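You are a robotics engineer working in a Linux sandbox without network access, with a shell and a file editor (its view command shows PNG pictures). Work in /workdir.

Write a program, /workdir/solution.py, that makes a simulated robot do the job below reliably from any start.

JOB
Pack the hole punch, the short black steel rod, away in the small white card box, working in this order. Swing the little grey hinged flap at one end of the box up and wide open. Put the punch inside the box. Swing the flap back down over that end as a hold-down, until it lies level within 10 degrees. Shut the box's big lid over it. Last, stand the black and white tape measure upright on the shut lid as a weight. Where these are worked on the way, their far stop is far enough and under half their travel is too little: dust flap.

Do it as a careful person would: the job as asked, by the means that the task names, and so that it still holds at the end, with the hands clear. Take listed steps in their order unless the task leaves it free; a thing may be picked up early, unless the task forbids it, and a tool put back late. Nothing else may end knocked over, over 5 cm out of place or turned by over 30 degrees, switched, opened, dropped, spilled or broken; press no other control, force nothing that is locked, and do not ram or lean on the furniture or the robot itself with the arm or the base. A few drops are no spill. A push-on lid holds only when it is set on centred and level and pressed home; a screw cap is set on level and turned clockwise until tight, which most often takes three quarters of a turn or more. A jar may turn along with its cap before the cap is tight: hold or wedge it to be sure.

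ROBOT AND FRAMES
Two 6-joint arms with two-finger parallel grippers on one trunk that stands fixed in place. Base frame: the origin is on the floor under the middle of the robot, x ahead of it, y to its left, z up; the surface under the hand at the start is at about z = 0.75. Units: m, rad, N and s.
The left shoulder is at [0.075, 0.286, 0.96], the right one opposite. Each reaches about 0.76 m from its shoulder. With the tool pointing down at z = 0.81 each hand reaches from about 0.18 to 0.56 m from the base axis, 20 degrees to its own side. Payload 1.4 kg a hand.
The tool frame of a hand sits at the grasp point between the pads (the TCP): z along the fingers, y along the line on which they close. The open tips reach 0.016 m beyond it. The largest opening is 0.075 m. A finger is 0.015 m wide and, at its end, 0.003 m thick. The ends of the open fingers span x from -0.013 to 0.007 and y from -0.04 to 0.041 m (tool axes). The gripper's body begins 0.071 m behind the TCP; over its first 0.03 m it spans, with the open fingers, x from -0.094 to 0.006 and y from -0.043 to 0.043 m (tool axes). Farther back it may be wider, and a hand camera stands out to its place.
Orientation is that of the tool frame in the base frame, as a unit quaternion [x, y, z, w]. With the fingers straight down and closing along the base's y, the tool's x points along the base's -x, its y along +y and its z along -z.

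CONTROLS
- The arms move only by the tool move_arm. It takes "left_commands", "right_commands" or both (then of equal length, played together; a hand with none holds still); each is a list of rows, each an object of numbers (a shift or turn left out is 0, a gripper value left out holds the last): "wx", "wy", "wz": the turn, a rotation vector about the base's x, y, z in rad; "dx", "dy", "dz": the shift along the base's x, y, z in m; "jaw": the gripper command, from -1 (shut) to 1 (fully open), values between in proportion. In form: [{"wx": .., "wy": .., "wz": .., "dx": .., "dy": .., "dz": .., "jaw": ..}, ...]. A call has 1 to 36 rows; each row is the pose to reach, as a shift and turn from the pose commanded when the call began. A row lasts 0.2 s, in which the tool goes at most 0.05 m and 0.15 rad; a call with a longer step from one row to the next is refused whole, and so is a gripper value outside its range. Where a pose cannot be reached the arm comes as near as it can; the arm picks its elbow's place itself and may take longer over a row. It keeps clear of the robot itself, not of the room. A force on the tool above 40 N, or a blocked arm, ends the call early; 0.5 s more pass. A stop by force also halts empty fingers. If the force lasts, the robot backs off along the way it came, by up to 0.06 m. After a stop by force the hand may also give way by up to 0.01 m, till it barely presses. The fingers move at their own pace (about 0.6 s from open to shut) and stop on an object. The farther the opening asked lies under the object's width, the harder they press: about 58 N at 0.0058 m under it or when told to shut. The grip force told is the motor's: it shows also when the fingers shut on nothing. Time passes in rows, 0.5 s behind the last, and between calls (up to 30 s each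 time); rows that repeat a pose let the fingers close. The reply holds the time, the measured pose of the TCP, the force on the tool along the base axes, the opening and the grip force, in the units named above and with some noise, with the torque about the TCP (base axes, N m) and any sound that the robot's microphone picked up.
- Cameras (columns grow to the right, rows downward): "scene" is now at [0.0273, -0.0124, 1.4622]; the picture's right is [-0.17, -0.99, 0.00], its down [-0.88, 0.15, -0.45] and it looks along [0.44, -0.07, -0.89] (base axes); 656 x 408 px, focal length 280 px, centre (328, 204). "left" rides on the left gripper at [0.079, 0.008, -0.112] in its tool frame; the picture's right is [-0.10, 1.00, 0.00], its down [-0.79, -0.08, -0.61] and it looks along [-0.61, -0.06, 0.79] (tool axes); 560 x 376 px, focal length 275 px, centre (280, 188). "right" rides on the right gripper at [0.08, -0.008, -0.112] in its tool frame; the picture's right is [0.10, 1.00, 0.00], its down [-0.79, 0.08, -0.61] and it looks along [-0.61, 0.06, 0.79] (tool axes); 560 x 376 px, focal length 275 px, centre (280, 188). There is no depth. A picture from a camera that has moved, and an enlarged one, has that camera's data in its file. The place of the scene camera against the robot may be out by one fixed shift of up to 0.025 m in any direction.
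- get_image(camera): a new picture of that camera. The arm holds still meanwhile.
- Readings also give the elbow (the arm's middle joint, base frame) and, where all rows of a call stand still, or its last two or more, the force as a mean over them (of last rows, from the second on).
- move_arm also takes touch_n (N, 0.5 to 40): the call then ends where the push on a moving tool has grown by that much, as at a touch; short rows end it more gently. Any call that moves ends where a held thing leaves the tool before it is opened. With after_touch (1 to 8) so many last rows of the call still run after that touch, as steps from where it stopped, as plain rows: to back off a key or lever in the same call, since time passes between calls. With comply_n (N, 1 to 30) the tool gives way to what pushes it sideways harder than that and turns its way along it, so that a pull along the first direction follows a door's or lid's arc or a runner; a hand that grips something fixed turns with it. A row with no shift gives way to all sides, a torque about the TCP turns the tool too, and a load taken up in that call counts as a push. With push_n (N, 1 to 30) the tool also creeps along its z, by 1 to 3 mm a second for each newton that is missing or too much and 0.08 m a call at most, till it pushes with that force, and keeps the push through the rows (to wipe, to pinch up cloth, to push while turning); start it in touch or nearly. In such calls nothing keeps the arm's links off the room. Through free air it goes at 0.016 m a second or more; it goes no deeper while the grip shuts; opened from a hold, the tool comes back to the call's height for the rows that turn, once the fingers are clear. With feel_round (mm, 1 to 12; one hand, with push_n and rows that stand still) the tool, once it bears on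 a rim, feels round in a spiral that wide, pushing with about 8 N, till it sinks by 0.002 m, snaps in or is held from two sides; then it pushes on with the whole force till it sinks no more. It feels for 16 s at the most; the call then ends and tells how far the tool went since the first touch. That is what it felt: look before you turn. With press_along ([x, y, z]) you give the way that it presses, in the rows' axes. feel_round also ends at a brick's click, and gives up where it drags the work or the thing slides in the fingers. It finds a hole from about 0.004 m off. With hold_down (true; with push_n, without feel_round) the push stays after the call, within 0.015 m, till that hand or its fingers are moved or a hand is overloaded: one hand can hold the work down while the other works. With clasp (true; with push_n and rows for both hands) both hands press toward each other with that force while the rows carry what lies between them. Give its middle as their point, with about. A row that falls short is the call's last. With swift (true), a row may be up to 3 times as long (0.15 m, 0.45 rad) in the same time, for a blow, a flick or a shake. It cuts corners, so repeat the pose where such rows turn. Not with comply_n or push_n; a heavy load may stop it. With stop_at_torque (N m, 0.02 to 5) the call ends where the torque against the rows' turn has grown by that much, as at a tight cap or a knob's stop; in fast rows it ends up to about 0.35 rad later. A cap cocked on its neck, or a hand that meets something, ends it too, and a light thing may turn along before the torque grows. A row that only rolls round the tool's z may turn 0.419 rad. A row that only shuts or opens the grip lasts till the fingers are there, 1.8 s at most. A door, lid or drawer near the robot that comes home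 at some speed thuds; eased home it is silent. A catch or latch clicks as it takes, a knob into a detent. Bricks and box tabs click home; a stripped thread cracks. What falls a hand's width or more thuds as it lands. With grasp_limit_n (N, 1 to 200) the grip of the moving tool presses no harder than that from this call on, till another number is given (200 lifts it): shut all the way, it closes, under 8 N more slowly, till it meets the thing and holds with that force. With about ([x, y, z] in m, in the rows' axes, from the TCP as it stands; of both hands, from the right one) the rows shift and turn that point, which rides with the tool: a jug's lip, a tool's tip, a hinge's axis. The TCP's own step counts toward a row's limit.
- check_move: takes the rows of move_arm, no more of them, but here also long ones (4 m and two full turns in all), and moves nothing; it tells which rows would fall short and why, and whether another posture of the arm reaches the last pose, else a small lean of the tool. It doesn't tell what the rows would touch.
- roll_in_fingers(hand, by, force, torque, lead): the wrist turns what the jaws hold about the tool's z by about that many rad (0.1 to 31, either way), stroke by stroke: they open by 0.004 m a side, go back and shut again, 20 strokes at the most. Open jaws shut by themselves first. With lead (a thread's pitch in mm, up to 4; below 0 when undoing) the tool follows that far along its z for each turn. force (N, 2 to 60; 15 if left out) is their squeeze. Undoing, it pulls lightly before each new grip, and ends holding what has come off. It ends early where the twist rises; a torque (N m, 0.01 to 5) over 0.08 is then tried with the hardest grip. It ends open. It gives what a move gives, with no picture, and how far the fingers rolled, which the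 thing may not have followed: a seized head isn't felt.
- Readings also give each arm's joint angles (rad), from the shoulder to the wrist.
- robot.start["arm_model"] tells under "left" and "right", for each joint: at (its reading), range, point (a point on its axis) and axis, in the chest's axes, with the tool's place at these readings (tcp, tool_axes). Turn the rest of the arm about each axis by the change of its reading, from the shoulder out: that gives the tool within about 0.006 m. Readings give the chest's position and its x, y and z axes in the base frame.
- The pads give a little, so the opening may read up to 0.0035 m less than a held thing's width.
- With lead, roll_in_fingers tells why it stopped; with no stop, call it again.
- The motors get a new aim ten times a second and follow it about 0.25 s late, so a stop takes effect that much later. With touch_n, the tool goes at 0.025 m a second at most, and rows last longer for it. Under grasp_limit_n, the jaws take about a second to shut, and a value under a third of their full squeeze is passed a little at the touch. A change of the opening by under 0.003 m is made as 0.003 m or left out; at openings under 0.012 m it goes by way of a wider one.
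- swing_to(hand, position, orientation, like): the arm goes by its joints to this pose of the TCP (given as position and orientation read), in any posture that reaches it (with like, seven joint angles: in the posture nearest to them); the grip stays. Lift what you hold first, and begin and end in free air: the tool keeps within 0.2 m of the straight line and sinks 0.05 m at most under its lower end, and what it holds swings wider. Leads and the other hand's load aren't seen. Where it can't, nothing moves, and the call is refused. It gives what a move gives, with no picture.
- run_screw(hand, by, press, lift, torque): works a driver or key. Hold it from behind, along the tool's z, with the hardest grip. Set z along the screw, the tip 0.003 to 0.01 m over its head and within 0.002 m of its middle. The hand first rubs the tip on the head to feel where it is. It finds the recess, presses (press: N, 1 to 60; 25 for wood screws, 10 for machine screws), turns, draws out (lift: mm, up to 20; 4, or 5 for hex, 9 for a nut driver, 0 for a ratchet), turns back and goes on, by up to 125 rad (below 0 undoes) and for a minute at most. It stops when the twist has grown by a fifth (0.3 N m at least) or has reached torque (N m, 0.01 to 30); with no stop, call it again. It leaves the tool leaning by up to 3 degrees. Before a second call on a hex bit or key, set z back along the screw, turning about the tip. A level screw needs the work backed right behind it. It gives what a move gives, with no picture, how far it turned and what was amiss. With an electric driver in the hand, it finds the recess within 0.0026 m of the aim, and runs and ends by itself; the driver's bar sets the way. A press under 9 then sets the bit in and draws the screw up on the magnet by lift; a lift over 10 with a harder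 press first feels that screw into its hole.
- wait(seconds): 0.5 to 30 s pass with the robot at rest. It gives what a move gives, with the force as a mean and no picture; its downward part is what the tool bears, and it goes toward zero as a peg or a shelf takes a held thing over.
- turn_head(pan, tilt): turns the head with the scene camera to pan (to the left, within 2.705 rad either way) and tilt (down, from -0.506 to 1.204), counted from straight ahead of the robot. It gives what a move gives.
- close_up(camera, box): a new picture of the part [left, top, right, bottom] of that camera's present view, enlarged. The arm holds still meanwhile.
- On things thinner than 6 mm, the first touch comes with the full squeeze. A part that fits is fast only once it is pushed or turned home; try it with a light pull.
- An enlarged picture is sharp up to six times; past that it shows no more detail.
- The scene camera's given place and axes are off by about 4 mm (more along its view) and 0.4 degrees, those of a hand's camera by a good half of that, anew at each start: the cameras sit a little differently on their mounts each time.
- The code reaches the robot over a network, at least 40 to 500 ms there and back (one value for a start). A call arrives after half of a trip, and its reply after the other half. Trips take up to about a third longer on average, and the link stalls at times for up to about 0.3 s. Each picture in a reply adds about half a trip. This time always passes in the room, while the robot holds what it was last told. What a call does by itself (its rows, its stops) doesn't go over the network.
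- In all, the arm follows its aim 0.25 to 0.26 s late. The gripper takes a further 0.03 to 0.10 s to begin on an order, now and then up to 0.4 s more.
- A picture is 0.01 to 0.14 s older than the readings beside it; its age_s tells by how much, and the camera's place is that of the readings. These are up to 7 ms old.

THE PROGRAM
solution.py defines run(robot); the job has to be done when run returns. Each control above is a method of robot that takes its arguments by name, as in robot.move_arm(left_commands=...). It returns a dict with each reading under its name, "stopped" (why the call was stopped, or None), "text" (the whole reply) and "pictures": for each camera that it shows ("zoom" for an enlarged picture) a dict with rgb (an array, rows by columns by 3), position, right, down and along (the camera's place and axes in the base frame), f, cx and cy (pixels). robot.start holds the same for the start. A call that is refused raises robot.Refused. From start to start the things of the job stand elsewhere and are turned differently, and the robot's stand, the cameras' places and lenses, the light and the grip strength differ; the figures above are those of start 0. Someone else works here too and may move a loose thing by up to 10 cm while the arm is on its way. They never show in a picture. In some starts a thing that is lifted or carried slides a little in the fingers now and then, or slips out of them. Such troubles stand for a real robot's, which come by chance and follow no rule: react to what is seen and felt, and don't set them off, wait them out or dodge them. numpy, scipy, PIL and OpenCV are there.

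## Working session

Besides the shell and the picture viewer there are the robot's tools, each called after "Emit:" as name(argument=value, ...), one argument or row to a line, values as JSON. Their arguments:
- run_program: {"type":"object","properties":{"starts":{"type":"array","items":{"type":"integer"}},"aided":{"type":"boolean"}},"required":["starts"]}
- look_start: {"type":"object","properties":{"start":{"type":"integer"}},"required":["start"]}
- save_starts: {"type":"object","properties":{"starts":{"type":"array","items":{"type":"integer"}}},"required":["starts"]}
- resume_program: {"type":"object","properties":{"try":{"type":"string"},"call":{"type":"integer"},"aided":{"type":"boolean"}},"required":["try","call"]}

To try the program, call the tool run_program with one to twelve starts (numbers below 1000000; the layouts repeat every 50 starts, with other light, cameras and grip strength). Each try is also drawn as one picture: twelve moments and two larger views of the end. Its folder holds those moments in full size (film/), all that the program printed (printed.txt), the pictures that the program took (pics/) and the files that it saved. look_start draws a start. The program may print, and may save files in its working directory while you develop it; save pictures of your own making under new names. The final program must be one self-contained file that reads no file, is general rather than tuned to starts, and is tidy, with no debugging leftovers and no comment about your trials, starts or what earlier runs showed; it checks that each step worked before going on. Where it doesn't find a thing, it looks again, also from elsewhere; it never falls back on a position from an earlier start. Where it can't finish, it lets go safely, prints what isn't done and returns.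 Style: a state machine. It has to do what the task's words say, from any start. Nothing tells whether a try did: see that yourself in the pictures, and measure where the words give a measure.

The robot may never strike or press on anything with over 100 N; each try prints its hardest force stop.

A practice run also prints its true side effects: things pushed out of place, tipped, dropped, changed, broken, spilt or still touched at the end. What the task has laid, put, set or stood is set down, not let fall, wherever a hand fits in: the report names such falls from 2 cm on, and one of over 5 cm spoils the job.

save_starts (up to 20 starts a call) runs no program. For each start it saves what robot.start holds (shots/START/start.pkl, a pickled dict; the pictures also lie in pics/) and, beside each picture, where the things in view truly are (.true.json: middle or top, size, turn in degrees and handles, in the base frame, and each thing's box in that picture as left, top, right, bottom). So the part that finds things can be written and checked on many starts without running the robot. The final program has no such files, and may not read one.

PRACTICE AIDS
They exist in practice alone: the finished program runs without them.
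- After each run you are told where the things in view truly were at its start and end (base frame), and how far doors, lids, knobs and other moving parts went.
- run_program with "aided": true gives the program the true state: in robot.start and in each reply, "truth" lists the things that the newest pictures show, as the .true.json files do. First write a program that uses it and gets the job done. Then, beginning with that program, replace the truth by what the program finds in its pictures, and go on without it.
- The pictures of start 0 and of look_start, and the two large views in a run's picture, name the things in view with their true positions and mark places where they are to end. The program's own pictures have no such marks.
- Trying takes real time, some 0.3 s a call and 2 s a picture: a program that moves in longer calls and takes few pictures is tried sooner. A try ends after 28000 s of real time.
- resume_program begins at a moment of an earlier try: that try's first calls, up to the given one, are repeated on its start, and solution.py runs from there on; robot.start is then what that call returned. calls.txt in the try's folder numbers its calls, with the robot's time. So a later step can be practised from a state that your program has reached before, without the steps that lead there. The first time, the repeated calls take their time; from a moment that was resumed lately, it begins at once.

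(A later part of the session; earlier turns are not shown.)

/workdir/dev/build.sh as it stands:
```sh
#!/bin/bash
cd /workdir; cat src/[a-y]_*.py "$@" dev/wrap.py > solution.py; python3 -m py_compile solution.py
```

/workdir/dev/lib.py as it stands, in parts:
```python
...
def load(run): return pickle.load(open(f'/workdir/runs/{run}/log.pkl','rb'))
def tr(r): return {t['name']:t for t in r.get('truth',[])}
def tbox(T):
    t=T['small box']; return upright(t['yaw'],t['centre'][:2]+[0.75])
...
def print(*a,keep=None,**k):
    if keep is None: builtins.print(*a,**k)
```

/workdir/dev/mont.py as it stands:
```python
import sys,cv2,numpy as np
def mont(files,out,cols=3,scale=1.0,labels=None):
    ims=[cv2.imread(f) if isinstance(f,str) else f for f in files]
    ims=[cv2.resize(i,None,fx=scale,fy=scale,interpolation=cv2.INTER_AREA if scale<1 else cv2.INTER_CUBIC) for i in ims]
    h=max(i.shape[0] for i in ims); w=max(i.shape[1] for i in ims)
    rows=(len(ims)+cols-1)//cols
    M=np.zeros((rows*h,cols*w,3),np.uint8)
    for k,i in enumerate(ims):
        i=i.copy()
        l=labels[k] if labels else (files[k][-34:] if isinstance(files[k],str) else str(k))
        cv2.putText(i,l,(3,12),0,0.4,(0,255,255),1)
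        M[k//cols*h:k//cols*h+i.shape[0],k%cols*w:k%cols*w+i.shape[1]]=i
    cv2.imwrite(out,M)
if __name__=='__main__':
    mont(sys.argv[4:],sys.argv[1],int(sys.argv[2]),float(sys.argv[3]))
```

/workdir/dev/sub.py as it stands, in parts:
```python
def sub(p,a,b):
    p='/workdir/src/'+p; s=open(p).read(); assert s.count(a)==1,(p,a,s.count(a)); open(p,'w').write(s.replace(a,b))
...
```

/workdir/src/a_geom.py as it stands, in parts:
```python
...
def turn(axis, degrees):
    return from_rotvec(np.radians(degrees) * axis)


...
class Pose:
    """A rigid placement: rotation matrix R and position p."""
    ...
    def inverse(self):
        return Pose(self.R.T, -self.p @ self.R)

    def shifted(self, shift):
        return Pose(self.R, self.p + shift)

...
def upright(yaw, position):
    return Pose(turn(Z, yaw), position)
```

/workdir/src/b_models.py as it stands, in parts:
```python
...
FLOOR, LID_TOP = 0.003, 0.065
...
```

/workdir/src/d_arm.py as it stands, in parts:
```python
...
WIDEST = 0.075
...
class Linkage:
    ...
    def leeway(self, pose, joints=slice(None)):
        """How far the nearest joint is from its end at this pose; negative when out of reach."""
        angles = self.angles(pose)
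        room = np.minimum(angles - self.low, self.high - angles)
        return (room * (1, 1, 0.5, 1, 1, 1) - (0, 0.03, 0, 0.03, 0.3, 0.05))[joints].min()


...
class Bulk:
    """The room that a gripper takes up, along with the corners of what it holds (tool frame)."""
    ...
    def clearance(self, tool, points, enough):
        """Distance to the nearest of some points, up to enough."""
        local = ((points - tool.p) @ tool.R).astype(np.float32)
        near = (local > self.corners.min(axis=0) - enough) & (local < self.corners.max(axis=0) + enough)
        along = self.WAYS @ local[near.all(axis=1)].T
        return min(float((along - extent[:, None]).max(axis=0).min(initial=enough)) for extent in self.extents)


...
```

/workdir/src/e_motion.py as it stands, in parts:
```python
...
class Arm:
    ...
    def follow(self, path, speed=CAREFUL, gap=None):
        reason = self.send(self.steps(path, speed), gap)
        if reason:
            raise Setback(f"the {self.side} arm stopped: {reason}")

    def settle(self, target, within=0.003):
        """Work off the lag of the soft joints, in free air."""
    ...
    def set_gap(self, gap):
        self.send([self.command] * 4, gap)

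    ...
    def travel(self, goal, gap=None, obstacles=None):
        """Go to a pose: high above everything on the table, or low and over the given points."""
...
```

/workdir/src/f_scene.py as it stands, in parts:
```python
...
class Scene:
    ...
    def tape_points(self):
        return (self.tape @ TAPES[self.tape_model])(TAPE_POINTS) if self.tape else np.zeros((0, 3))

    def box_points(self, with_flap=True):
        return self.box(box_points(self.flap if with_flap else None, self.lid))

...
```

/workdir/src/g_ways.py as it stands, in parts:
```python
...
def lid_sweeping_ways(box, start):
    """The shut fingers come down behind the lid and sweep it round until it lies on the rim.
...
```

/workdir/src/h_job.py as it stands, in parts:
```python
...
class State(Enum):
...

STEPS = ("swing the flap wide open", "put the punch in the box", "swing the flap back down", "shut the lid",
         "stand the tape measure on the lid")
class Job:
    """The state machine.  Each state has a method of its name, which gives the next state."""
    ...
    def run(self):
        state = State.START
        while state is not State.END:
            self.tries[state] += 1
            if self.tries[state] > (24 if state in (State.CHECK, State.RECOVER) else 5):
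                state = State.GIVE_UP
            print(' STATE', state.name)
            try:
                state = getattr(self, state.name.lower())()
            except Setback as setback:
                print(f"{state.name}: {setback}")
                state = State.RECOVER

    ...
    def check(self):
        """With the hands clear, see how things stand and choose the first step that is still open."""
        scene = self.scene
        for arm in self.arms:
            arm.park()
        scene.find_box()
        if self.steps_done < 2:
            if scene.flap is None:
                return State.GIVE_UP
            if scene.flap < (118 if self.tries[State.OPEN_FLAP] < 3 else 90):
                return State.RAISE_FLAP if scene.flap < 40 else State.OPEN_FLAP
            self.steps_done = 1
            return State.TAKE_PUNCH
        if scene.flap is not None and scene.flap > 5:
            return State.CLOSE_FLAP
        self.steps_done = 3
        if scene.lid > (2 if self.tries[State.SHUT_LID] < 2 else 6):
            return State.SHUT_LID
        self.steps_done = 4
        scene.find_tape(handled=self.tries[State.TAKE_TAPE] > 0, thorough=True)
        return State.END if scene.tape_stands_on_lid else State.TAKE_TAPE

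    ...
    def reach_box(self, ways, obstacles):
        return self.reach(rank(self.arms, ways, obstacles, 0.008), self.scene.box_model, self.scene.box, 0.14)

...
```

```bash
cd /workdir && cat src/f_scene.py; cat dev/top.py dev/res.py dev/wrap.py dev/sm.py dev/sub.py
```

```text
# ------------------------------------------------------------------ what is on the table

HEAD_ANGLES = ((0.0, 1.05), (0.5, 1.0), (-0.5, 1.0))
WORK_MIDDLE, WORK_HALF_SIZE = (0.44, 0.0), (0.27, 0.58)
LID_GUESSES = (110, 0, 30, 60, 88, 132)
TAPE_POINTS = surface_points(tape_faces())


def level(pose, height):
    return upright(pose.yaw, (*pose.p[:2], height))


def likely_places(view, models, height, yaws):
    """Where an overview shows something like one of the models."""
    likely = search_level(view, models, np.r_[WORK_MIDDLE, height], WORK_HALF_SIZE, yaws, 0.0025, 10)
    fits = (refine(view, model, pose, ON_TABLE, reaches=(3, 2, 2)) for model, pose in likely)
    return [fit.pose.p for fit in distinct(fits, (0.03, np.inf))[:4]]


def warm_streaks(view, height):
    """Where an overview shows a streak of the punch's size and warm colour on the plain, dark table."""
    pixel_size, middle = 0.0025, np.r_[WORK_MIDDLE, height]
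    plan = view.redrawn(LOOKING_DOWN, middle, pixel_size, WORK_HALF_SIZE[::-1])
    grey, warmth = (cv2.GaussianBlur(channel, (0, 0), 1.2) for channel in (plan.grey + 10, plan.warmth))
    table = np.percentile(grey, 30)
    dark = grey < 1.7 * table
    plain = dark & (np.abs(warmth - np.median(warmth[grey <= table])) < 0.06) & (plan.usable > 0)
    plain = np.pad(plain[5:-5, 5:-5], 5)
    best = np.zeros_like(grey)
    for angle in np.radians(range(0, 180, 10)):
        along = np.array([np.cos(angle), np.sin(angle)])
        sides = [np.round(5 * along * (side, -side)).astype(int) for side in (1, -1)]
        ridge = plan.warmth - np.maximum(*(np.roll(warmth, side, (0, 1)) for side in sides))
        alone = np.minimum(*(np.roll(plain, side, (0, 1)) for side in sides)) & (grey < 2.2 * table)
        line = cv2.line(np.zeros((31, 31)), *(np.round(15 + side * along).astype(int) for side in (15, -15)), 1)
        best = np.maximum(best, cv2.filter2D(np.tanh(ridge / 0.05) * alone, -1, line / line.sum()))
    peaks = np.argwhere((best == cv2.dilate(best, np.ones((25, 25)))) & (best > 0.2))
    return [middle + LOOKING_DOWN[:, :2] @ (peak[::-1] - plan.pixels(middle)) * pixel_size
            for peak in sorted(peaks, key=lambda peak: -best[tuple(peak)])[:4]]


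def is_dark_on_plain_ground(fit):
    """Tells the punch from a streak of warm colour at the edge of something else."""
    pixels, inward = fit.view.outline(fit.model.contour(fit.view.eye(fit.pose)).beside(STEEL), fit.pose)
    step = inward * fit.view.f / fit.view.depth(fit.pose.p)
    inside, outside = sample(fit.view.grey, np.array([pixels + 0.003 * step, pixels - 0.008 * step])) + 10
    dim, bright = np.percentile(outside, (20, 70))
    return np.median(inside) < 1.25 * np.median(outside) and bright < 1.5 * dim


def punch_lies_in(view, model, box):
    """Whether something dark and narrow, of about the punch's size, shows on the box's white floor."""
    step = 0.002
    floor = block(np.arange(-0.066, 0.067, step), np.arange(-0.041, 0.042, step), (FLOOR,))
    pixels = view.pixels(box(floor))
    size = int(0.022 * view.f / view.depth(box.p))
    shade = view.grey / (cv2.morphologyEx(view.grey, cv2.MORPH_CLOSE, np.ones((size, size))) + 1)
    dark = (sample(shade, pixels[None])[0] < 0.6) & view.counts(pixels) & (model.tones_seen(view.eye(box), floor) == INSIDE)
    print('  dark', round(dark.sum() * step ** 2 * 1e4, 1))
    return dark.sum() * step ** 2 > 0.7 * PUNCH_LENGTH * PUNCH_RADIUS


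def hinge_angle(view, box, models, tones, rest):
    """Of box models by the angle of one part, the angle borne out best by the edges that the rest doesn't explain."""
    eye = view.eye(box)
    explained = cKDTree(view.pixels(box(rest.contour(eye).points)))
    apart = 0.003 * view.f / view.depth(box.p)
    evidence = {}
    for angle, model in models.items():
        contour = model.contour(eye).beside(*tones)
        contour = contour[explained.query(view.pixels(box(contour.points)))[0] > apart]
        evidence[angle] = sum((view.support(contour, box, reach) - 0.45).sum() for reach in (0.5, 1.5))
    if FLAP in tones: print('  angle', sorted(((round(e), a) for a, e in evidence.items()), reverse=True)[:5])
    return max(evidence, key=evidence.get)


def with_lid_fitted(fit):
    """A fit of the box made anew with the lid at the angle that the picture shows, and that angle."""
    models = {angle: box_model(None, angle) for angle in range(0, 151, 2)}
    likely = hinge_angle(fit.view, fit.pose, models, (WHITE, LIP), box_model(None, None))
    return max(((refine(fit.view, model, fit.pose, STEADY), angle) for angle, model in models.items()
                if abs(angle - likely) <= 4), key=lambda pair: pair[0].evidence - 0.5 * abs(pair[1] - likely))


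class Scene:
    """Where the things were last seen, and the angles of the box's flap and lid in degrees."""

    def __init__(self, head, arms):
        self.head, self.arms = head, arms
        self.box = self.flap = self.lid = self.punch = self.tape = self.tape_model = None

    @property
    def box_model(self):
        return box_model(self.flap, self.lid)

    def tape_points(self):
        return (self.tape @ TAPES[self.tape_model])(TAPE_POINTS) if self.tape else np.zeros((0, 3))

    def box_points(self, with_flap=True):
        return self.box(box_points(self.flap if with_flap else None, self.lid))

    def obstacles(self, with_flap=True):
        return np.vstack([self.box_points(with_flap), self.tape_points()])

    def overviews(self, thorough):
        """Pictures of the table: from the head, then from the head turned aside, then from the hands."""
        for angles in HEAD_ANGLES if thorough else HEAD_ANGLES[:1]:
            yield self.head.look(*angles)
        if thorough and not any(arm.holding for arm in self.arms):
            for arm, heading in product(self.arms, (0, -25, 25)):
                place = arm.linkage.base + turn(Z, heading) @ (0.33, 0, 0)
                arm.travel(Pose(pointing(heading), (*place[:2], SAFE_Z + 0.05)), 0.0)
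                view = arm.look()
                arm.park()
                yield view

    def examine(self, models, place, yaws, view=None):
        """Fits of some models near a place, the best first, in a new close-up unless a view is given."""
        size = models[0].radius
        slack = (0.04, 0.04, 0.004 if self.box else 0.02, 0.3, 0.3, 20)
        for _ in range(2):
            close = view or self.head.close_up(place + models[0].centre[2] * Z, max(size + 0.03, 0.09))
            fits = distinct(refine(close, model, pose, slack)
                            for model, pose in search_level(close, models, place, (0.03, 0.03), yaws, size / 45, 8))
            print('  examine', fits[0].pose.p.round(3), round(fits[0].pose.yaw), round(fits[0].score, 2), keep=(fits[0], None, None))
            aside = np.r_[fits[0].pose.p[:2] - place[:2], 0]
            if np.linalg.norm(aside) < 0.03:
                break
            place = place + aside
        return fits

    def sightings(self, models, last, height, yaws, thorough=True):
        """Close fits of a thing: where it was, and then wherever an overview shows something like it."""
        if last:
            yield self.examine(models, np.r_[last.p[:2], height], yaws)
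        for view in self.overviews(thorough):
            for place in warm_streaks(view, height) if PUNCH in models else likely_places(view, models, height, yaws):
                yield self.examine(models, place, yaws, None if view is self.head.overview else view)

    def find_box(self):
        yaws = self.box.yaw + np.arange(-48, 49, 8) if self.box else range(0, 360, 8)
        for fits in self.sightings([box_model(None, lid) for lid in LID_GUESSES], self.box, TABLE_Z, yaws):
            fit, lid = max((with_lid_fitted(fit) for fit in fits[:3]), key=lambda pair: pair[0].evidence)
            if fit.score > 0.65:
                break
        else:
            raise Setback("the box is not to be seen")
        if not self.box:
            self.head.height_error = fit.pose.p[2] - TABLE_Z
        self.box, self.flap, self.lid = level(fit.pose, TABLE_Z), None, lid
        if lid > 70:
            view = self.head.close_up(self.box((HALF_LENGTH - 0.025, 0, RIM)), 0.07)
            pose = refine(view, self.box_model, self.box, STEADY, reaches=(14, 10, 7, 4, 3, 2)).pose
            models = {angle: box_model(angle, lid) for angle in range(-5, 131, 3)}
            self.flap = hinge_angle(view, pose, models, (FLAP,), self.box_model)
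        print('  BOX', self.box.p.round(3), round(self.box.yaw, 1), 'flap', self.flap, 'lid', self.lid, round(fit.score, 2), round(fit.pose.p[2], 4))

    def find_punch(self, thorough):
        height = TABLE_Z + PUNCH_RADIUS
        fits = self.sightings([PUNCH], self.punch, height, range(0, 360, 10), thorough)
        self.punch = next((level(fit.pose, height) for fit, *_ in fits
                           if fit.score > 0.65 and is_dark_on_plain_ground(fit)), None)

    def find_tape(self, handled, thorough):
        """Once the tape measure has been handled, it may be on the lid, and on any of its faces."""
        models, yaws = list(TAPES) if handled else [STANDING_TAPE], range(0, 360, 12)
        on_lid = (self.examine(models, self.box((x, 0, LID_TOP)), yaws) for x in (0, -0.045, 0.045) if handled)
        on_table = self.sightings(models, self.tape, TABLE_Z, yaws, thorough)
        self.tape = None
        for fits, height in ((on_lid, TABLE_Z + LID_TOP), (on_table, TABLE_Z)):
            for fit, *_ in fits:
                if self.shows_tape(fit):
                    self.tape, self.tape_model = level(fit.pose, height), fit.model
                    print('  TAPE', models.index(fit.model), self.tape.p.round(3), round(self.tape.yaw), round(fit.score, 2))
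                    return

    def shows_tape(self, fit):
        """Whether the picture bears out a fit of the tape measure, given the box before, behind or under it."""
        place = self.box.inverse() @ fit.pose @ TAPES[fit.model]
        both = Model(moved(tape_faces(), place) + box_faces(self.flap, self.lid), 0.004)
        contour = both.contour(fit.view.eye(self.box)).beside(CASE)
        print('  shows', round(fit.view.support(contour, self.box, 2).sum() / max(len(contour), 50), 2), round(fit.score, 2))
        return fit.score > 0.58 and fit.view.support(contour, self.box, 2).sum() > 0.73 * max(len(contour), 50)

    @property
    def tape_stands_on_lid(self):
        return (self.tape is not None and self.tape_model is STANDING_TAPE
                and (np.abs(self.box.inverse()(self.tape.p) - LID_TOP * Z) < (0.045, 0.025, 0.01)).all())


class Test(Job):
    cycles=3; drop=True
    def check(self):
        s=Job.check(self)
        if s is State.END and self.cycles>1:
            self.cycles-=1; self.drop=True; self.tries.clear(); return State.TAKE_TAPE
        return s
    def stand_tape(self):
        if not self.drop: return Job.stand_tape(self)
        self.drop=False; arm=self.carrier; sc=self.scene
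        if not hasattr(self,'home'): self.home=sc.tape.p; self.rng=np.random.default_rng(int(sc.box.yaw)+999)
        while True:
            spot=sc.box((LID_TOP+0.005)*Z) if self.cycles==1 else self.home+np.r_[self.rng.normal(size=2)*0.02,0]
            tp=upright(self.rng.uniform(0,360),spot+0.03*Z); tp=Pose(tp.R@turn(X,self.rng.choice([40,-40])),tp.p); tp=tp.shifted(-0.05*tp.R[:,2]*(1,1,0))
            h=tp@self.hold
            if arm.linkage.leeway(h)>0.05 and Bulk(WIDEST).clearance(h,sc.box_points(),0.02)>0.012: break
        arm.travel(h,obstacles=sc.box_points()); arm.settle(h); arm.load=None; arm.set_gap(WIDEST); print('  DROPPED')
        return State.CHECK
def run(robot):
    job=Test(robot); job.steps_done=2; job.run()

def run(robot):
    robot.start.setdefault("arm_model", {'left': {'at': [0.75311, 0.26773, 0.0, 1.40639, 1.4577, 1.57464, 0.75136], 'range': [[-2.58309, 3.01942], [-1.53589, 2.05949], [0.0, 0.0], [0.03491, 3.05433], [-1.53589, 1.53589], [0.03491, 3.10669], [-2.05949, 2.05949]], 'point': [[0.06, 0.3, -0.0409], [0.0746, 0.2863, 0.0], [0.0746, 0.2863, 0.0], [0.1255, 0.2385, 0.2546], [0.3078, 0.0676, 0.289], [0.3372, 0.0402, 0.2154], [0.3087, 0.067, 0.1797]], 'axis': [[0.0, 0.0, -1.0], [0.6839, 0.7296, 0.0], [0.0, 0.0, 0.0], [0.6839, 0.7296, 0.0], [0.6839, 0.7296, 0.0], [0.7295, -0.6839, 0.0097], [-0.0098, 0.0038, 0.9999]], 'slides': [False, False, False, False, False, False, False], 'tcp': [0.266, 0.0666, 0.0483], 'tool_axes': [[-1.0, 0.0017, -0.0098], [0.0017, 1.0, -0.0038], [0.0098, -0.0038, -0.9999]]}, 'right': {'at': [0.42412, 0.07837, 0.0, 1.63468, 1.42908, 1.56765, 0.42778], 'range': [[-2.58309, 3.01942], [-1.53589, 2.05949], [0.0, 0.0], [0.03491, 3.05433], [-1.53589, 1.53589], [0.03491, 3.10669], [-2.05949, 2.05949]], 'point': [[0.06, -0.3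, -0.0409], [0.0782, -0.2917, 0.0], [0.0782, -0.2917, 0.0], [0.0971, -0.2832, 0.2632], [0.3259, -0.1799, 0.2879], [0.3618, -0.1637, 0.2138], [0.3258, -0.1799, 0.1786]], 'axis': [[0.0, 0.0, 1.0], [-0.4115, 0.9114, 0.0], [0.0, 0.0, 0.0], [-0.4115, 0.9114, 0.0], [-0.4115, 0.9114, 0.0], [-0.9114, -0.4115, 0.0005], [-0.0018, 0.0027, -1.0]], 'slides': [False, False, False, False, False, False, False], 'tcp': [0.2815, -0.1794, 0.0476], 'tool_axes': [[-1.0, 0.0038, 0.0018], [0.0038, 1.0, 0.0027], [-0.0018, 0.0027, -1.0]]}})
    robot.start.setdefault("chest position", [-0.0, -0.0002, 0.9602])
    job = Job(robot); job.steps_done = 2; job.tries[State.TAKE_TAPE] = 1
    job.start = job.check
    job.run()


import pickle as _pickle, time as _time
_run = run
class _Proxy:
    def __init__(s, r):
        s._r = r; s.start = r.start; s.Refused = r.Refused; s.L = [('start', {}, r.start)]
    def __getattr__(s, n):
        def f(**kw):
            r = getattr(s._r, n)(**kw); s.L.append((n, kw, r)); return r
        return f
_notes = []; _kept = []
_print = print
def run(robot):
    global print
    p = _Proxy(robot)
    def print(*a, keep=None, **k):
        _notes.append(f'[{len(p.L)-1}] ' + ' '.join(map(str, a)).replace('np.float64', '').replace('np.float32', ''))
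        if keep:
            fit, exp, doubt = keep; v = fit.view; c = fit.model.contour(v.eye(fit.pose))
            _kept.append(dict(i=len(p.L)-1, note=_notes[-1], cam=(v.camera.R, v.camera.p), usable=np.packbits(v.usable), pose=(fit.pose.R, fit.pose.p), exp=exp and (exp.R, exp.p), doubt=doubt and tuple(doubt), px=v.pixels(fit.pose(c.points)), kinds=c.kinds, score=fit.score))
        if not str(a[0]).startswith(' '): _print(_notes[-1][:150])
    t0 = _time.time()
    try: _run(p)
    finally:
        _notes.append(f'real {_time.time()-t0:.0f} cpu {_time.process_time():.0f}')
        _pickle.dump(p.L, open('log.pkl', 'wb')); _pickle.dump(_kept, open('fits.pkl', 'wb')); open('notes.txt', 'w').write('\n'.join(_notes) + '\n')
# compact summary of runs: states, box estimates vs truth, aligns
from lib import *
import re
for d in sorted(glob.glob(f'/workdir/runs/{sys.argv[1]}*'),key=os.path.getmtime):
    run=os.path.basename(d); L=load(run); notes=open(d+'/notes.txt').read().splitlines(); out=[run+' '+notes[-1]]
    for t in notes[:-1]:
        i=int(t[1:t.index(']')]); w=t.split()[1:]; T=tr(L[i][2])
        if w[0]=='STATE':
            if w[1] not in('CHECK','START'): out.append(f'\n {i} {w[1]}')
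        elif w[0]=='way': out.append(f'{w[1][0]}{w[2]}')
        elif w[0]=='align':
            a=[np.array(x.split(),float) for x in re.findall(r'\[([^\]]*)\]',t)[1:]]
            out.append(f'({np.linalg.norm(a[0]):.0f}mm {np.linalg.norm(a[1]):.0f}d {w[-2][1:]})')
        elif w[0]=='BOX':
            k=w.index('flap'); s=f'f{w[k+1]} l{w[k+3]} s{w[k+4][1:]}'
            if T: s+=f" [{T.get('dust flap',{}).get('now')} {T.get('box lid',{}).get('now')} {np.round(np.array(T['small box']['centre'][:2])*1000).astype(int).tolist()} {T['small box']['yaw']:.0f}]".replace(', ',',')
            out.append(s)
        elif w[0]=='lower':
            if out[-1].startswith('low'): out.pop()
            out.append(f'low{w[2]}/{w[4]}N')
        elif w[0] in('examine','angle'): pass
        else: out.append(' '.join(w)[:110])
    print(' '.join(out))
def sub(p,a,b):
    p='/workdir/src/'+p; s=open(p).read(); assert s.count(a)==1,(p,a,s.count(a)); open(p,'w').write(s.replace(a,b))
def between(p,a,b,new):
    p='/workdir/src/'+p; s=open(p).read(); i=s.index(a); j=s.index(b,i) if b else len(s); open(p,'w').write(s[:i]+new+s[j:])
```

```bash
cd /workdir && dev/build.sh && ls runs | tail -20 && python3 dev/sm.py 015 | cut -c1-260 | head -70; cat dev/lib.py dev/tl.py
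```

```text
012_start33
012_start4
013_start17
013_start18
013_start19
013_start20
013_start21
013_start22
013_start23
013_start24
013_start25
013_start28
013_start29
013_start33
014_start25
015_start0
015_start18
015_start20
015_start22
015_start29
015_start22 real 116 cpu 24 f-2 l110 s.94 [-0.0 110.0 [385,3] -52] shows 0.9 0.88 TAPE 0 [0.324 0.176 0.75 ] -80 0.88 
 8 SHUT_LID l0.91 (10mm 2d .9) (6mm 0d .88) (0mm 0d .87) f-2 l96 s.96 [-0.0 96.0 [318,-54] -49] 
 25 SHUT_LID r0.98 (21mm 3d .95) (1mm 0d .95) fNone l64 s.96 [-0.0 66.3 [269,-97] -49] 
 36 SHUT_LID r0.98 (21mm 2d .89) (7mm 2d .96) fNone l52 s.86 [-0.1 52.8 [235,-142] -59] 
 46 SHUT_LID r0.98 (19mm 3d .78) (3mm 0d .94) fNone l30 s.76 [-0.1 30.5 [216,-166] -81] 
 56 SHUT_LID r0.98 (17mm 3d .57) SHUT_LID: the right hand does not see the thing where it was 
 58 RECOVER fNone l30 s.76 [-0.1 30.5 [216,-166] -81] 
 61 GIVE_UP Not done: shut the lid; stand the tape measure on the lid
015_start0 real 153 cpu 37 f4 l110 s.9 [-0.0 110.0 [424,-9] -162] shows 0.92 0.93 TAPE 0 [0.381 0.258 0.75 ] 147 0.93 
 8 SHUT_LID r0.85 (14mm 1d .95) (4mm 0d .92) fNone l58 s.91 [-0.0 59.1 [405,52] -162] 
 19 SHUT_LID l0.98 (11mm 2d .87) (4mm 1d .94) fNone l58 s.91 [-0.0 56.2 [385,113] -163] 
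 30 SHUT_LID l0.98 (8mm 2d .85) (5mm 2d .95) (1mm 0d .95) fNone l48 s.9 [-0.1 47.0 [361,172] -169] 
 44 SHUT_LID l0.98 (10mm 3d .84) (1mm 0d .9) fNone l0 s.89 [-0.1 6.1 [361,171] -171] shows 0.85 0.62 TAPE 0 [0.381 0.258 0.75 ] 147 0.62 
 54 TAKE_TAPE TAKE_TAPE: no hand has a clear way to the work 
 54 RECOVER fNone l0 s.9 [-0.1 6.1 [361,171] -171] shows 0.13 0.23 shows 0.14 0.23 shows 0.01 0.22 shows 0.86 0.62 TAPE 0 [0.382 0.258 0.75 ] 147 0.62 
 62 TAKE_TAPE TAKE_TAPE: no hand has a clear way to the work 
 62 RECOVER fNone l0 s.9 [-0.1 6.1 [361,171] -171] shows 0.33 0.24 shows 0.14 0.24 shows 0.01 0.21 shows 0.85 0.62 TAPE 0 [0.381 0.258 0.75 ] 147 0.62 
 70 TAKE_TAPE TAKE_TAPE: no hand has a clear way to the work 
 70 RECOVER fNone l0 s.9 [-0.1 6.1 [361,171] -171] shows 0.13 0.23 shows 0.14 0.23 shows 0.01 0.22 shows 0.86 0.62 TAPE 0 [0.381 0.258 0.75 ] 147 0.62 
 78 TAKE_TAPE TAKE_TAPE: no hand has a clear way to the work 
 78 RECOVER fNone l0 s.9 [-0.1 6.1 [361,171] -171] shows 0.13 0.22 shows 0.14 0.24 shows 0.02 0.21 shows 0.86 0.62 TAPE 0 [0.381 0.258 0.75 ] 147 0.62 
 86 TAKE_TAPE TAKE_TAPE: no hand has a clear way to the work 
 86 RECOVER fNone l0 s.9 [-0.1 6.1 [361,171] -171] shows 0.01 0.22 shows 0.14 0.23 shows 0.06 0.21 shows 0.85 0.61 TAPE 0 [0.381 0.258 0.75 ] 147 0.61 
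 94 GIVE_UP Not done: stand the tape measure on the lid
015_start20 real 174 cpu 37 f1 l112 s.88 [-0.0 110.0 [452,20] -81] shows 0.93 0.95 TAPE 0 [0.414 0.218 0.75 ] 47 0.95 
 8 SHUT_LID l0.75 (13mm 2d .91) (3mm 1d .89) f-2 l92 s.96 [-0.0 93.2 [371,0] -65] 
 21 SHUT_LID l0.91 (14mm 3d .91) (5mm 1d .85) (1mm 0d .91) fNone l70 s.94 [-0.0 70.5 [314,-30] -63] 
 33 SHUT_LID r0.98 (19mm 3d .97) (1mm 0d .93) fNone l60 s.94 [-0.1 59.1 [254,-59] -65] 
 43 SHUT_LID r0.98 (20mm 2d .88) (2mm 1d .93) f76 l80 s.69 [-2.6 53.8 [503,-267] -106] 
 62 CLOSE_FLAP r0.9 (45mm 8d .66) (20mm 1d .44) CLOSE_FLAP: the right hand does not see the thing where it was 
 66 RECOVER f76 l82 s.69 [-2.6 53.8 [503,-267] -106] 
 70 CLOSE_FLAP r0.95 (47mm 7d .58) CLOSE_FLAP: the right hand does not see the thing where it was 
 72 RECOVER f76 l80 s.69 [-2.6 53.8 [503,-267] -106] 
 76 CLOSE_FLAP r0.9 (35mm 15d .61) (28mm 1d .39) CLOSE_FLAP: the right hand does not see the thing where it was 
 80 RECOVER f76 l96 s.69 [-2.6 53.8 [503,-267] -106] 
 84 CLOSE_FLAP r0.95 (59mm 16d .56) CLOSE_FLAP: the right hand does not see the thing where it was 
 86 RECOVER f76 l82 s.69 [-2.6 53.8 [503,-267] -106] 
 90 CLOSE_FLAP r0.95 (48mm 11d .57) CLOSE_FLAP: the right hand does not see the thing where it was 
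 92 RECOVER f76 l80 s.69 [-2.6 53.8 [503,-267] -106] 
 96 GIVE_UP Not done: shut the lid; stand the tape measure on the lid
015_start29 real 251 cpu 41 f-2 l110 s.9 [-0.0 110.0 [447,18] -78] shows 0.91 0.92 TAPE 0 [0.454 0.426 0.75 ] -151 0.92 
 8 SHUT_LID l0.76 (20mm 3d .92) (34mm 0d .45) SHUT_LID: the left hand does not see the thing where it was 
 12 RECOVER f1 l110 s.85 [-0.0 110.0 [454,83] -88] 
 16 SHUT_LID l0.75 (19mm 2d .88) (4mm 0d .73) fNone l0 s.95 [-0.0 -0.0 [446,83] -84] shows 0.91 0.91 TAPE 0 [0.454 0.426 0.75 ] -151 0.91 
 29 TAKE_TAPE l1.0 (15mm 3d .95) (2mm 0d .94) 
 40 STAND_TAPE DROPPED fNone l0 s.94 [-0.0 -0.0 [446,83] -84] shows 0.28 0.21 shows 0.06 0.23 shows 0.57 0.31 shows 0.91 0.91 TAPE 0 [0.405 0.437 0.75 ] -131 0.91 
 55 TAKE_TAPE l1.0 (13mm 3d .95) (2mm 0d .94) 
 65 STAND_TAPE l0.0 (5mm 1d .96) (1mm 0d .96) low-1.2/4.4N fNone l0 s.89 [-0.0 -0.0 [447,83] -84] shows 0.93 0.83 TAPE 0 [0.462 0.074 0.815] -179 0.83 
 87 TAKE_TAPE l1.0 (18mm 5d .78) (2mm 0d .73) 
 97 STAND_TAPE DROPPED fNone l0 s.94 [-0.1 -0.0 [447,83] -84] shows 0.3 0.25 shows 0.05 0.23 shows 0.56 0.3 shows 0.24 0.27 shows 0.9 0.92 TAPE 0 [0.505 0.411 0.75 ] -172 0.92 
 111 TAKE_TAPE l1.0 (16mm 5d .94) (1mm 0d .93) 
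 122 STAND_TAPE l0.0 (7mm 3d .96) (1mm 0d .96) low0.3/6.7N fNone l0 s.9 [-0.1 -0.0 [447,83] -84] shows 0.92 0.82 TAPE 0 [0.46 0.074 0.815] -179 0.82 
 144 TAKE_TAPE l0.93 (18mm 4d .83) (3mm 0d .82) 
 155 STAND_TAPE DROPPED fNone l0 s.88 [-0.1 -0.0 [448,83] -84] shows 0.96 0.88 TAPE 0 [0.472 0.066 0.815] 52 0.88
015_start18 real 1041 cpu 307 f1 l110 s.92 [-0.0 110.0 [352,113] -104] shows 0.92 0.93 TAPE 0 [0.462 0.294 0.75 ] -129 0.93 
 8 SHUT_LID l0.98 (25mm 3d .96) (2mm 0d .96) f1 l92 s.91 [-0.0 91.8 [270,133] -104] 
 21 SHUT_LID l0.98 (26mm 3d .97) (3mm 0d .93) fNone l20 s.74 [0.3 89.6 [108,159] 56] 
 51 SHUT_LID l0.73 (31mm 2d .65) (15mm 0d .6) SHUT_LID: the left hand does not see the thing where it was 
 55 RECOVER fNone l2 s.8 [0.3 89.6 [108,159] 56] shows 0.91 0.91 TAPE 0 [0.46 0.295 0.75 ] -128 0.91 
 82 TAKE_TAPE l1.0 (25mm 4d .9) (6mm 0d .95) (1mm 0d .94) 
 95 STAND_TAPE DROPPED fNone l0 s.78 [0.3 89.6 [108,159] 56] shows 0.31 0.43 shows 0.2 0.59 shows 0.52 0.49 shows 0.93 0.94 TAPE 0 [0.487 0.28 0.75 ] 166 0.94 
 132 TAKE_TAPE l1.0 (20mm 1d .88) (4mm 0d .93) 
 143 STAND_TAPE l0.0 (66mm 9d .69) STAND_TAPE: the left hand does not see the thing where it was 
 145 RECOVER RECOVER: the box is not to be seen 
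 162 RECOVER RECOVER: the box is not to be seen 
 180 RECOVER RECOVER: the box is not to be seen 
 198 RECOVER RECOVER: the box is not to be seen 
 215 RECOVER RECOVER: the box is not to be seen 
 233 RECOVER RECOVER: the box is not to be seen 
 251 RECOVER RECOVER: the box is not to be seen 
import glob,sys,pickle,json,time,os
os.environ.setdefault('OMP_NUM_THREADS','1');os.environ.setdefault('OPENBLAS_NUM_THREADS','1')
sys.path.insert(0,'/workdir/dev')
for f in sorted(glob.glob('/workdir/src/[a-y]_*.py')): exec(compile(open(f).read(),f,'exec'))
from mont import mont
np.set_printoptions(suppress=True,linewidth=200,precision=4)
def load(run): return pickle.load(open(f'/workdir/runs/{run}/log.pkl','rb'))
def tr(r): return {t['name']:t for t in r.get('truth',[])}
def tbox(T):
    t=T['small box']; return upright(t['yaw'],t['centre'][:2]+[0.75])
def ttape(T):
    t=T['tape measure']; return upright(t['yaw'],t['centre'][:2]+[t['foot_top_z'][0]])
def draw(view,fits,scale=1,crop=None):
    im=cv2.resize(np.ascontiguousarray(view.rgb[...,::-1]).astype(np.uint8),None,fx=scale,fy=scale,interpolation=cv2.INTER_CUBIC)
    m=cv2.resize(view.usable,None,fx=scale,fy=scale)==0; im[m]=im[m]*0.7+np.array([50,0,0])
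    allp=[]
    for model,pose in fits:
        c=model.contour(view.eye(pose)); px,n=view.outline(c,pose); allp.append(px)
        for p,k in zip(px,c.kinds):
            cv2.circle(im,tuple(np.round(((np.clip(p,-999,2000)+.5)*scale-.5)*4).astype(int).tolist()),4,[(0,0,255),(0,255,0),(255,0,255),(255,128,0),(0,200,255)][k],-1,cv2.LINE_AA,2)
    if crop:
        a=np.vstack(allp); c=(a.min(0)+a.max(0))/2*scale
        im=cv2.getRectSubPix(im,(crop,crop),tuple(map(float,c)))
    return im
import builtins
def print(*a,keep=None,**k):
    if keep is None: builtins.print(*a,**k)
from lib import *
run=sys.argv[1]; L=load(run); lo,hi=(int(sys.argv[2]),int(sys.argv[3])) if len(sys.argv)>2 else (0,9999)
notes=open(f'/workdir/runs/{run}/notes.txt').read().splitlines()
cmd={h:np.array(L[0][2][h+'_position']) for h in('left','right')}; last={}
for i,(n,kw,r) in enumerate(L):
    T=tr(r); s=''
    for k,f in (('small box',lambda t:(t['centre'],t.get('yaw'),t.get('tilt'))),('dust flap',lambda t:t['now']),('box lid',lambda t:t['now']),('hole punch',lambda t:(t['centre'],t.get('yaw'),t.get('tilt'))),('tape measure',lambda t:(t['centre'],t.get('yaw'),t.get('tilt')))):
        if k in T and last.get(k)!=f(T[k]): last[k]=f(T[k]); s+=f' {k.split()[-1]}={last[k]}'.replace(', ',',')
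    o=f'{i} {n} {kw.get("camera","")}'
    if n=='move_arm':
        h='left' if 'left_commands' in kw else 'right'; row=kw[h+'_commands'][-1]; cmd[h]=cmd[h]+[row['dx'],row['dy'],row['dz']]
        p=np.array(r[h+'_position'])
        ex={k:v for k,v in r.items() if k not in L[0][2] and 'allow a turn' not in k and 'mean force' not in k and k!='truth'}
        o=f"{i} {h[0]} t{r['clock']} n{len(kw[h+'_commands'])} {p.round(3).tolist()} e{((p-cmd[h])*1000).round().astype(int).tolist()} F{np.round(r[h+'_force']).astype(int).tolist()} g{r[h+'_finger_gap']*1000:.1f}/{r[h+'_grip_force']:.0f} {r['stopped'] or ''} {ex or ''}".replace(', ',',')
        if r['stopped'] or any('out of reach' in k for k in r): cmd[h]=p
    if lo<=i<=hi:
        if n=='move_arm' or s: print(o+s)
        for t in notes:
            if t.startswith(f'[{i}]'): print('  ',t)
```

```bash
cd /workdir && ls runs/015_start22 runs/015_start22/film | head -50; python3 - <<'E'
import sys; sys.path.insert(0,'dev')
from lib import *
L=load('015_start22')
for t in L[0][2]['truth']: print(t)
E
python3 dev/tl.py 015_start22 8 40 | cut -c1-230
```

```text
runs/015_start22:
calls.txt
film
film.png
fits.pkl
log.pkl
notes.txt
pics
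printed.txt
solution.py

runs/015_start22/film:
00_0s.png
01_7s.png
02_13s.png
03_22s.png
04_37s.png
05_44s.png
06_60s.png
07_66s.png
08_79s.png
09_97s.png
10_105s.png
11_114s.png
{'name': 'dust flap', 'centre': [0.42, -0.038, 0.812], 'moves': 'turns', 'axis': [0.79, 0.62, 0.0], 'pivot': [0.428, -0.052, 0.812], 'now': -0.0, 'shut_open': [-5.0, 130.0]}
{'name': 'hole punch', 'centre': [0.332, -0.227, 0.756], 'size': [0.017, 0.015, 0.095], 'yaw': 0.0, 'tilt': 88, 'foot_top_z': [0.744, 0.768]}
{'name': 'small white box', 'top': [0.385, 0.003, 0.753], 'size': [0.13, 0.08], 'yaw': -52.0}
{'name': 'box lid', 'centre': [0.436, 0.042, 0.86], 'handles': [[0.445, 0.049, 0.897]], 'moves': 'turns', 'axis': [-0.62, 0.79, 0.0], 'pivot': [0.42, 0.031, 0.812], 'now': 110.0, 'shut_open': [0.0, 150.0]}
{'name': 'tape measure', 'centre': [0.322, 0.178, 0.783], 'size': [0.072, 0.032, 0.067], 'yaw': -81.0, 'tilt': 1, 'foot_top_z': [0.75, 0.817]}
{'name': 'small box', 'centre': [0.385, 0.003, 0.781], 'size': [0.14, 0.09, 0.062], 'yaw': -52.0, 'tilt': 0, 'foot_top_z': [0.75, 0.812]}
{'name': 'new wrist strap', 'centre': [0.5, -0.066, 0.752], 'corners': [[0.508, -0.138, 0.752], [0.502, 0.012, 0.752], [0.498, 0.012, 0.752], [0.492, -0.138, 0.752]], 'top_z': 0.752}
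{'name': 'polish sponge', 'centre': [0.505, -0.34, 0.766], 'corners': [[0.538, -0.383, 0.753], [0.532, -0.293, 0.753], [0.472, -0.297, 0.753], [0.478, -0.387, 0.767]], 'top_z': 0.782}
{'name': 'marking pen', 'centre': [0.263, 0.4, 0.755], 'size': [0.011, 0.009, 0.135], 'yaw': -90.0, 'tilt': 90, 'foot_top_z': [0.75, 0.759]}
{'name': 'polish tin', 'centre': [0.6, -0.36, 0.759], 'size': [0.107, 0.107, 0.019], 'yaw': -90.0, 'tilt': 0, 'foot_top_z': [0.75, 0.769]}
   [8]   examine [0.324 0.176 0.748] -80 0.88
   [8]   shows 0.9 0.88
   [8]   TAPE 0 [0.324 0.176 0.75 ] -80 0.88
   [8]  STATE SHUT_LID
   [8]   way left 0.91 0.09
9 l t21.8 n18 [0.34,0.01,0.923] e[2,1,6] F[4,-3,2] g0.0/38  
   [10]   align left [-6.9 -6.4  2.8] [-1.9  1.1 -0.3] 0.9 0.79
11 l t24.8 n7 [0.454,0.059,0.968] e[2,0,9] F[1,-2,3] g0.0/39  
   [12]   align left [ 3.4  3.8 -2.2] [0.  0.2 0.1] 0.88 0.42
13 l t26.7 n1 [0.455,0.063,0.964] e[-1,0,7] F[-5,2,0] g0.0/39  
   [14]   align left [0. 0. 0.] [-0.1  0.1 -0. ] 0.87 0.42
15 l t28.4 n1 [0.456,0.063,0.964] e[-1,0,7] F[-1,0,1] g0.0/38  
16 l t29.3 n1 [0.457,0.063,0.96] e[0,-1,9] F[0,0,0] g0.0/39  
17 l t30.2 n1 [0.455,0.063,0.953] e[-1,0,4] F[1,-2,2] g0.0/39  
18 l t31.1 n1 [0.455,0.064,0.953] e[-2,0,1] F[-2,2,-1] g0.0/39  
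19 l t36.6 n24 [0.377,-0.004,0.857] e[4,-2,7] F[-1,0,2] g0.0/39   box=([0.322,-0.051,0.781],-49.0,0) lid=98.5
20 l t38.1 n4 [0.372,-0.004,0.824] e[2,0,5] F[0,0,2] g0.0/39   box=([0.319,-0.054,0.781],-49.0,0) lid=96.0
21 l t39.6 n4 [0.368,-0.002,0.861] e[-2,2,-8] F[0,0,-2] g0.0/39   box=([0.318,-0.054,0.781],-49.0,0)
   [21]  STATE CHECK
22 l t44.4 n20 [0.196,0.484,1.015] e[4,0,-1] F[5,2,2] g0.0/38  
   [23]   examine [ 0.355 -0.024  0.75 ] -49 0.45
   [24]   examine [ 0.319 -0.056  0.75 ] -49 0.82
   [25]   angle [(36, -2), (35, 1), (33, -5), (15, 4), (0, 67)]
   [25]   BOX [ 0.318 -0.056  0.75 ] -48.6 flap -2 lid 96 0.96 0.7514
   [25]  STATE SHUT_LID
   [25]   way right 0.98 0.02
26 r t50.0 n11 [0.294,-0.077,0.924] e[1,1,3] F[1,0,2] g0.0/39  
   [27]   align right [ 3.9 19.7  6. ] [ 1.9 -1.   2.1] 0.95 0.74
28 r t53.0 n7 [0.375,0.003,0.964] e[2,-1,3] F[-8,-8,-5] g0.0/38  
   [29]   align right [-0.5  0.9  1. ] [-0.3  0.3  0. ] 0.95 0.5
30 r t54.8 n1 [0.376,0.005,0.964] e[2,-1,2] F[-8,-9,-5] g0.0/39  
31 r t60.4 n24 [0.311,-0.051,0.842] e[4,2,6] F[1,1,2] g0.0/38   box=([0.276,-0.091,0.781],-49.0,0) lid=66.6
32 r t61.2 n1 [0.312,-0.05,0.835] e[5,3,7] F[0,0,2] g0.0/39   lid=66.3
33 r t62.7 n4 [0.307,-0.056,0.873] e[-1,-3,-5] F[-1,-1,-3] g0.0/39   box=([0.269,-0.097,0.781],-49.0,0)
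   [33]  STATE CHECK
34 r t65.8 n12 [0.214,-0.331,1.034] e[1,3,-1] F[4,2,4] g0.0/38  
   [35]   examine [ 0.27  -0.098  0.75 ] -49 0.79
   [36]   examine [ 0.27  -0.098  0.75 ] -49 0.79
   [36]   BOX [ 0.268 -0.098  0.75 ] -49.5 flap None lid 64 0.96 0.755
   [36]  STATE SHUT_LID
   [36]   way right 0.98 0.02
37 r t70.7 n9 [0.241,-0.118,0.928] e[-2,2,6] F[0,1,3] g0.0/38  
   [38]   align right [ 3.5 19.1  6.7] [0.8 0.3 2.2] 0.89 0.87
39 r t73.3 n5 [0.296,-0.064,0.949] e[-1,-1,0] F[-4,-4,-2] g0.0/39  
   [40]   align right [ 5.2  4.4 -0.8] [ 1.2 -1.4  0. ] 0.96 0.62
```

```bash
cd /workdir && python3 - <<'E'
import sys; sys.path.insert(0,'dev')
from lib import *
# box displacement in each state for normal runs
for d in sorted(glob.glob('runs/01[0-3]*')):
    run=os.path.basename(d)
    try: L=load(run)
    except Exception: continue
    notes=open(d+'/notes.txt').read().splitlines()
    out=[run]; last=None; st=None
    for t in notes[:-1]:
        i=int(t[1:t.index(']')]); w=t.split()[1:]
        if w[0]=='STATE' and w[1]!='CHECK': st=w[1]
        if w[0]=='BOX':
            T=tr(L[i][2])
            if 'small box' not in T: continue
            b=tbox(T)
            if last is not None:
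                dd=last.inverse()@b
                if np.linalg.norm(dd.p)>0.0015 or st=='SHUT_LID': out.append(f"{st}({dd.p[0]*1000:.0f},{dd.p[1]*1000:.0f},{dd.yaw:.0f}d l{T.get('box lid',{}).get('now')})")
            last=b
    print(' '.join(out))
E
```

```text
010_start0 OPEN_FLAP(-5,1,-0d l110.1) SHUT_LID(0,0,-0d l1.7)
010_start14 RAISE_FLAP(5,1,0d l110.0) SHUT_LID(0,0,0d l-0.0)
010_start33 RAISE_FLAP(2,1,0d l110.0) OPEN_FLAP(-1,2,0d l110.0) RECOVER(4,21,-21d l112.7) RECOVER(-12,-5,4d l115.3)
011_start1 RAISE_FLAP(2,-0,0d l110.0) OPEN_FLAP(5,1,1d l110.0) SHUT_LID(0,0,-0d l-0.0)
011_start10 RAISE_FLAP(27,56,6d l110.0) OPEN_FLAP(9,-0,-1d l110.0) SHUT_LID(0,0,0d l-0.0)
011_start11 SHUT_LID(2,-1,-0d l-0.0)
011_start12 RAISE_FLAP(2,1,1d l110.0) OPEN_FLAP(4,1,-0d l110.0) CLOSE_FLAP(-4,2,1d l110.1) SHUT_LID(0,0,-1d l-0.0)
011_start13 OPEN_FLAP(4,3,2d l110.1)
011_start2 RAISE_FLAP(6,-1,-1d l110.0) OPEN_FLAP(8,8,-3d l109.9) CLOSE_FLAP(-27,2,-3d l110.9) SHUT_LID(0,0,-0d l-0.0) SHUT_LID(0,0,-0d l-0.0) SHUT_LID(0,0,-0d l-0.0)
011_start33 RAISE_FLAP(2,-0,0d l110.0) OPEN_FLAP(2,3,1d l110.0) SHUT_LID(43,-207,17d l148.3) SHUT_LID(1,-12,1d l150.0) SHUT_LID(1,-6,1d l150.0)
011_start5 RAISE_FLAP(4,2,1d l110.0) OPEN_FLAP(-6,3,3d l110.1) SHUT_LID(0,0,0d l-0.0)
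011_start6 OPEN_FLAP(3,3,2d l110.0) SHUT_LID(0,0,0d l-0.0)
011_start7 OPEN_FLAP(-1,6,1d l110.1) SHUT_LID(0,0,0d l-0.0)
011_start8 RAISE_FLAP(4,-0,-0d l110.0) LAY_PUNCH(0,-2,0d l110.0) SHUT_LID(0,0,1d l-0.0)
011_start9 RAISE_FLAP(13,52,4d l110.0) OPEN_FLAP(-3,-1,-1d l110.1) LAY_PUNCH(-0,-3,-1d l113.6) SHUT_LID(2,-22,1d l-0.0)
012_start13 OPEN_FLAP(4,1,1d l110.0) SHUT_LID(0,0,-0d l-0.0)
012_start15 SHUT_LID(0,0,0d l-0.0)
012_start16 RAISE_FLAP(3,1,0d l110.0) OPEN_FLAP(-7,3,-1d l110.4) SHUT_LID(0,0,-0d l-0.0)
012_start2 RAISE_FLAP(4,-1,-0d l110.0) OPEN_FLAP(8,-1,-0d l110.0) CLOSE_FLAP(-24,-2,-2d l110.1) SHUT_LID(4,0,0d l-0.0)
012_start27 OPEN_FLAP(2,0,1d l110.0) SHUT_LID(0,0,0d l-0.0)
012_start3 SHUT_LID(1,1,1d l-0.0)
012_start33 RAISE_FLAP(5,1,0d l110.0) OPEN_FLAP(-2,5,2d l110.1) LOOK_INSIDE(0,2,-1d l109.6)
012_start4 OPEN_FLAP(-8,4,1d l110.0) SHUT_LID(1,-0,0d l-0.0)
013_start17 RAISE_FLAP(6,-1,-1d l110.0) OPEN_FLAP(6,0,-0d l110.1) CLOSE_FLAP(-18,-1,-2d l110.1) SHUT_LID(0,0,-0d l-0.0)
013_start18 OPEN_FLAP(-8,0,-0d l110.1) SHUT_LID(0,0,-0d l1.1)
013_start19 OPEN_FLAP(-4,2,-1d l110.0) LAY_PUNCH(1,-2,0d l110.1) CLOSE_FLAP(-19,-0,-3d l110.1) SHUT_LID(1,-1,0d l-0.0)
013_start20 OPEN_FLAP(2,1,1d l110.1) SHUT_LID(0,0,0d l-0.0)
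013_start21 OPEN_FLAP(-14,2,-4d l110.0) SHUT_LID(1,0,-0d l-0.0)
013_start22 OPEN_FLAP(-7,1,-0d l110.0) SHUT_LID(0,0,-0d l-0.0)
013_start23 RAISE_FLAP(5,1,0d l110.0) OPEN_FLAP(-2,1,0d l110.1) SHUT_LID(1,1,0d l-0.0)
013_start24 RAISE_FLAP(2,0,-0d l110.0) OPEN_FLAP(1,3,-0d l110.1) SHUT_LID(0,0,-0d l-0.0)
013_start25 OPEN_FLAP(-8,1,-1d l110.0) SHUT_LID(-1,-1,0d l-0.0)
013_start28 RAISE_FLAP(2,2,1d l110.0) OPEN_FLAP(3,1,1d l110.0) SHUT_LID(0,0,-0d l5.4)
013_start29 RAISE_FLAP(4,1,1d l110.0) OPEN_FLAP(-0,3,1d l110.0) SHUT_LID(0,0,0d l-0.0)
013_start33 RAISE_FLAP(5,1,0d l110.0) OPEN_FLAP(-1,3,2d l110.1) SHUT_LID(1,-0,-1d l-0.0)
```

```bash
cd /workdir/dev && python3 - <<'E'
from sub import *
sub('h_job.py','''        scene = self.scene
        arm, path = self.reach_box(lid_sweeping_ways(scene.box, scene.lid), scene.tape_points())
        arm.follow(path[1:-1], 0.04)
        arm.follow(path[-1:])
        return State.CHECK
''','''        scene, before = self.scene, self.scene.box
        arm, path = self.reach_box(lid_sweeping_ways(scene.box, scene.lid), scene.tape_points())
        arm.follow(path[1:-1], 0.04)
        arm.follow(path[-1:])
        state = self.check()
        if state is State.SHUT_LID and before.inverse()(scene.box.p)[1] < -0.05:
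            print("The box slides away instead of its lid shutting.")
            return State.GIVE_UP
        return state
''')
sub('h_job.py','''            if self.tries[state] > (24 if state in (State.CHECK, State.RECOVER) else 5):''','''            if self.tries[state] > MOST_TRIES.get(state, 5):''')
sub('h_job.py','''STEPS = (''','''MOST_TRIES = {State.CHECK: 30, State.RECOVER: 9}
STEPS = (''')
E
cat > top.py <<'E'


class Test(Job):
    cycles=3; drop=True
    def check(self):
        s=Job.check(self)
        if s is State.END and self.cycles>1:
            self.cycles-=1; self.drop=True
            for k in (State.CHECK,State.RECOVER,State.STAND_TAPE): self.tries[k]=0
            self.tries[State.TAKE_TAPE]=0
            return State.TAKE_TAPE
        return s
    def stand_tape(self):
        if not self.drop: return Job.stand_tape(self)
        self.drop=False; arm=self.carrier; sc=self.scene
        if not hasattr(self,'home'): self.home=sc.tape.p; self.rng=np.random.default_rng(int(sc.box.yaw)+999)
        while True:
            spot=sc.box((LID_TOP+0.005)*Z) if self.cycles==1 else self.home+np.r_[self.rng.normal(size=2)*0.02,0]
            tp=upright(self.rng.uniform(0,360),spot+0.022*Z); tp=Pose(tp.R@turn(X,self.rng.choice([48,-48])),tp.p); tp=tp.shifted(-0.035*tp.R[:,2]*(1,1,0))
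            h=tp@self.hold; back=h.shifted(-0.06*h.R[:,2])
            if min(arm.linkage.leeway(h),arm.linkage.leeway(back))>0.05 and min(Bulk(WIDEST,arm.load).clearance(q,sc.box_points(),0.02) for q in (h,back))>0.005: break
        arm.travel(h,obstacles=sc.box_points()); arm.settle(h); arm.load=None; arm.set_gap(WIDEST); arm.follow([back]); print('  DROPPED')
        return State.CHECK
def run(robot):
    job=Test(robot); job.run()
E
cd .. && dev/build.sh dev/top.py
```

```text
(no output)
```

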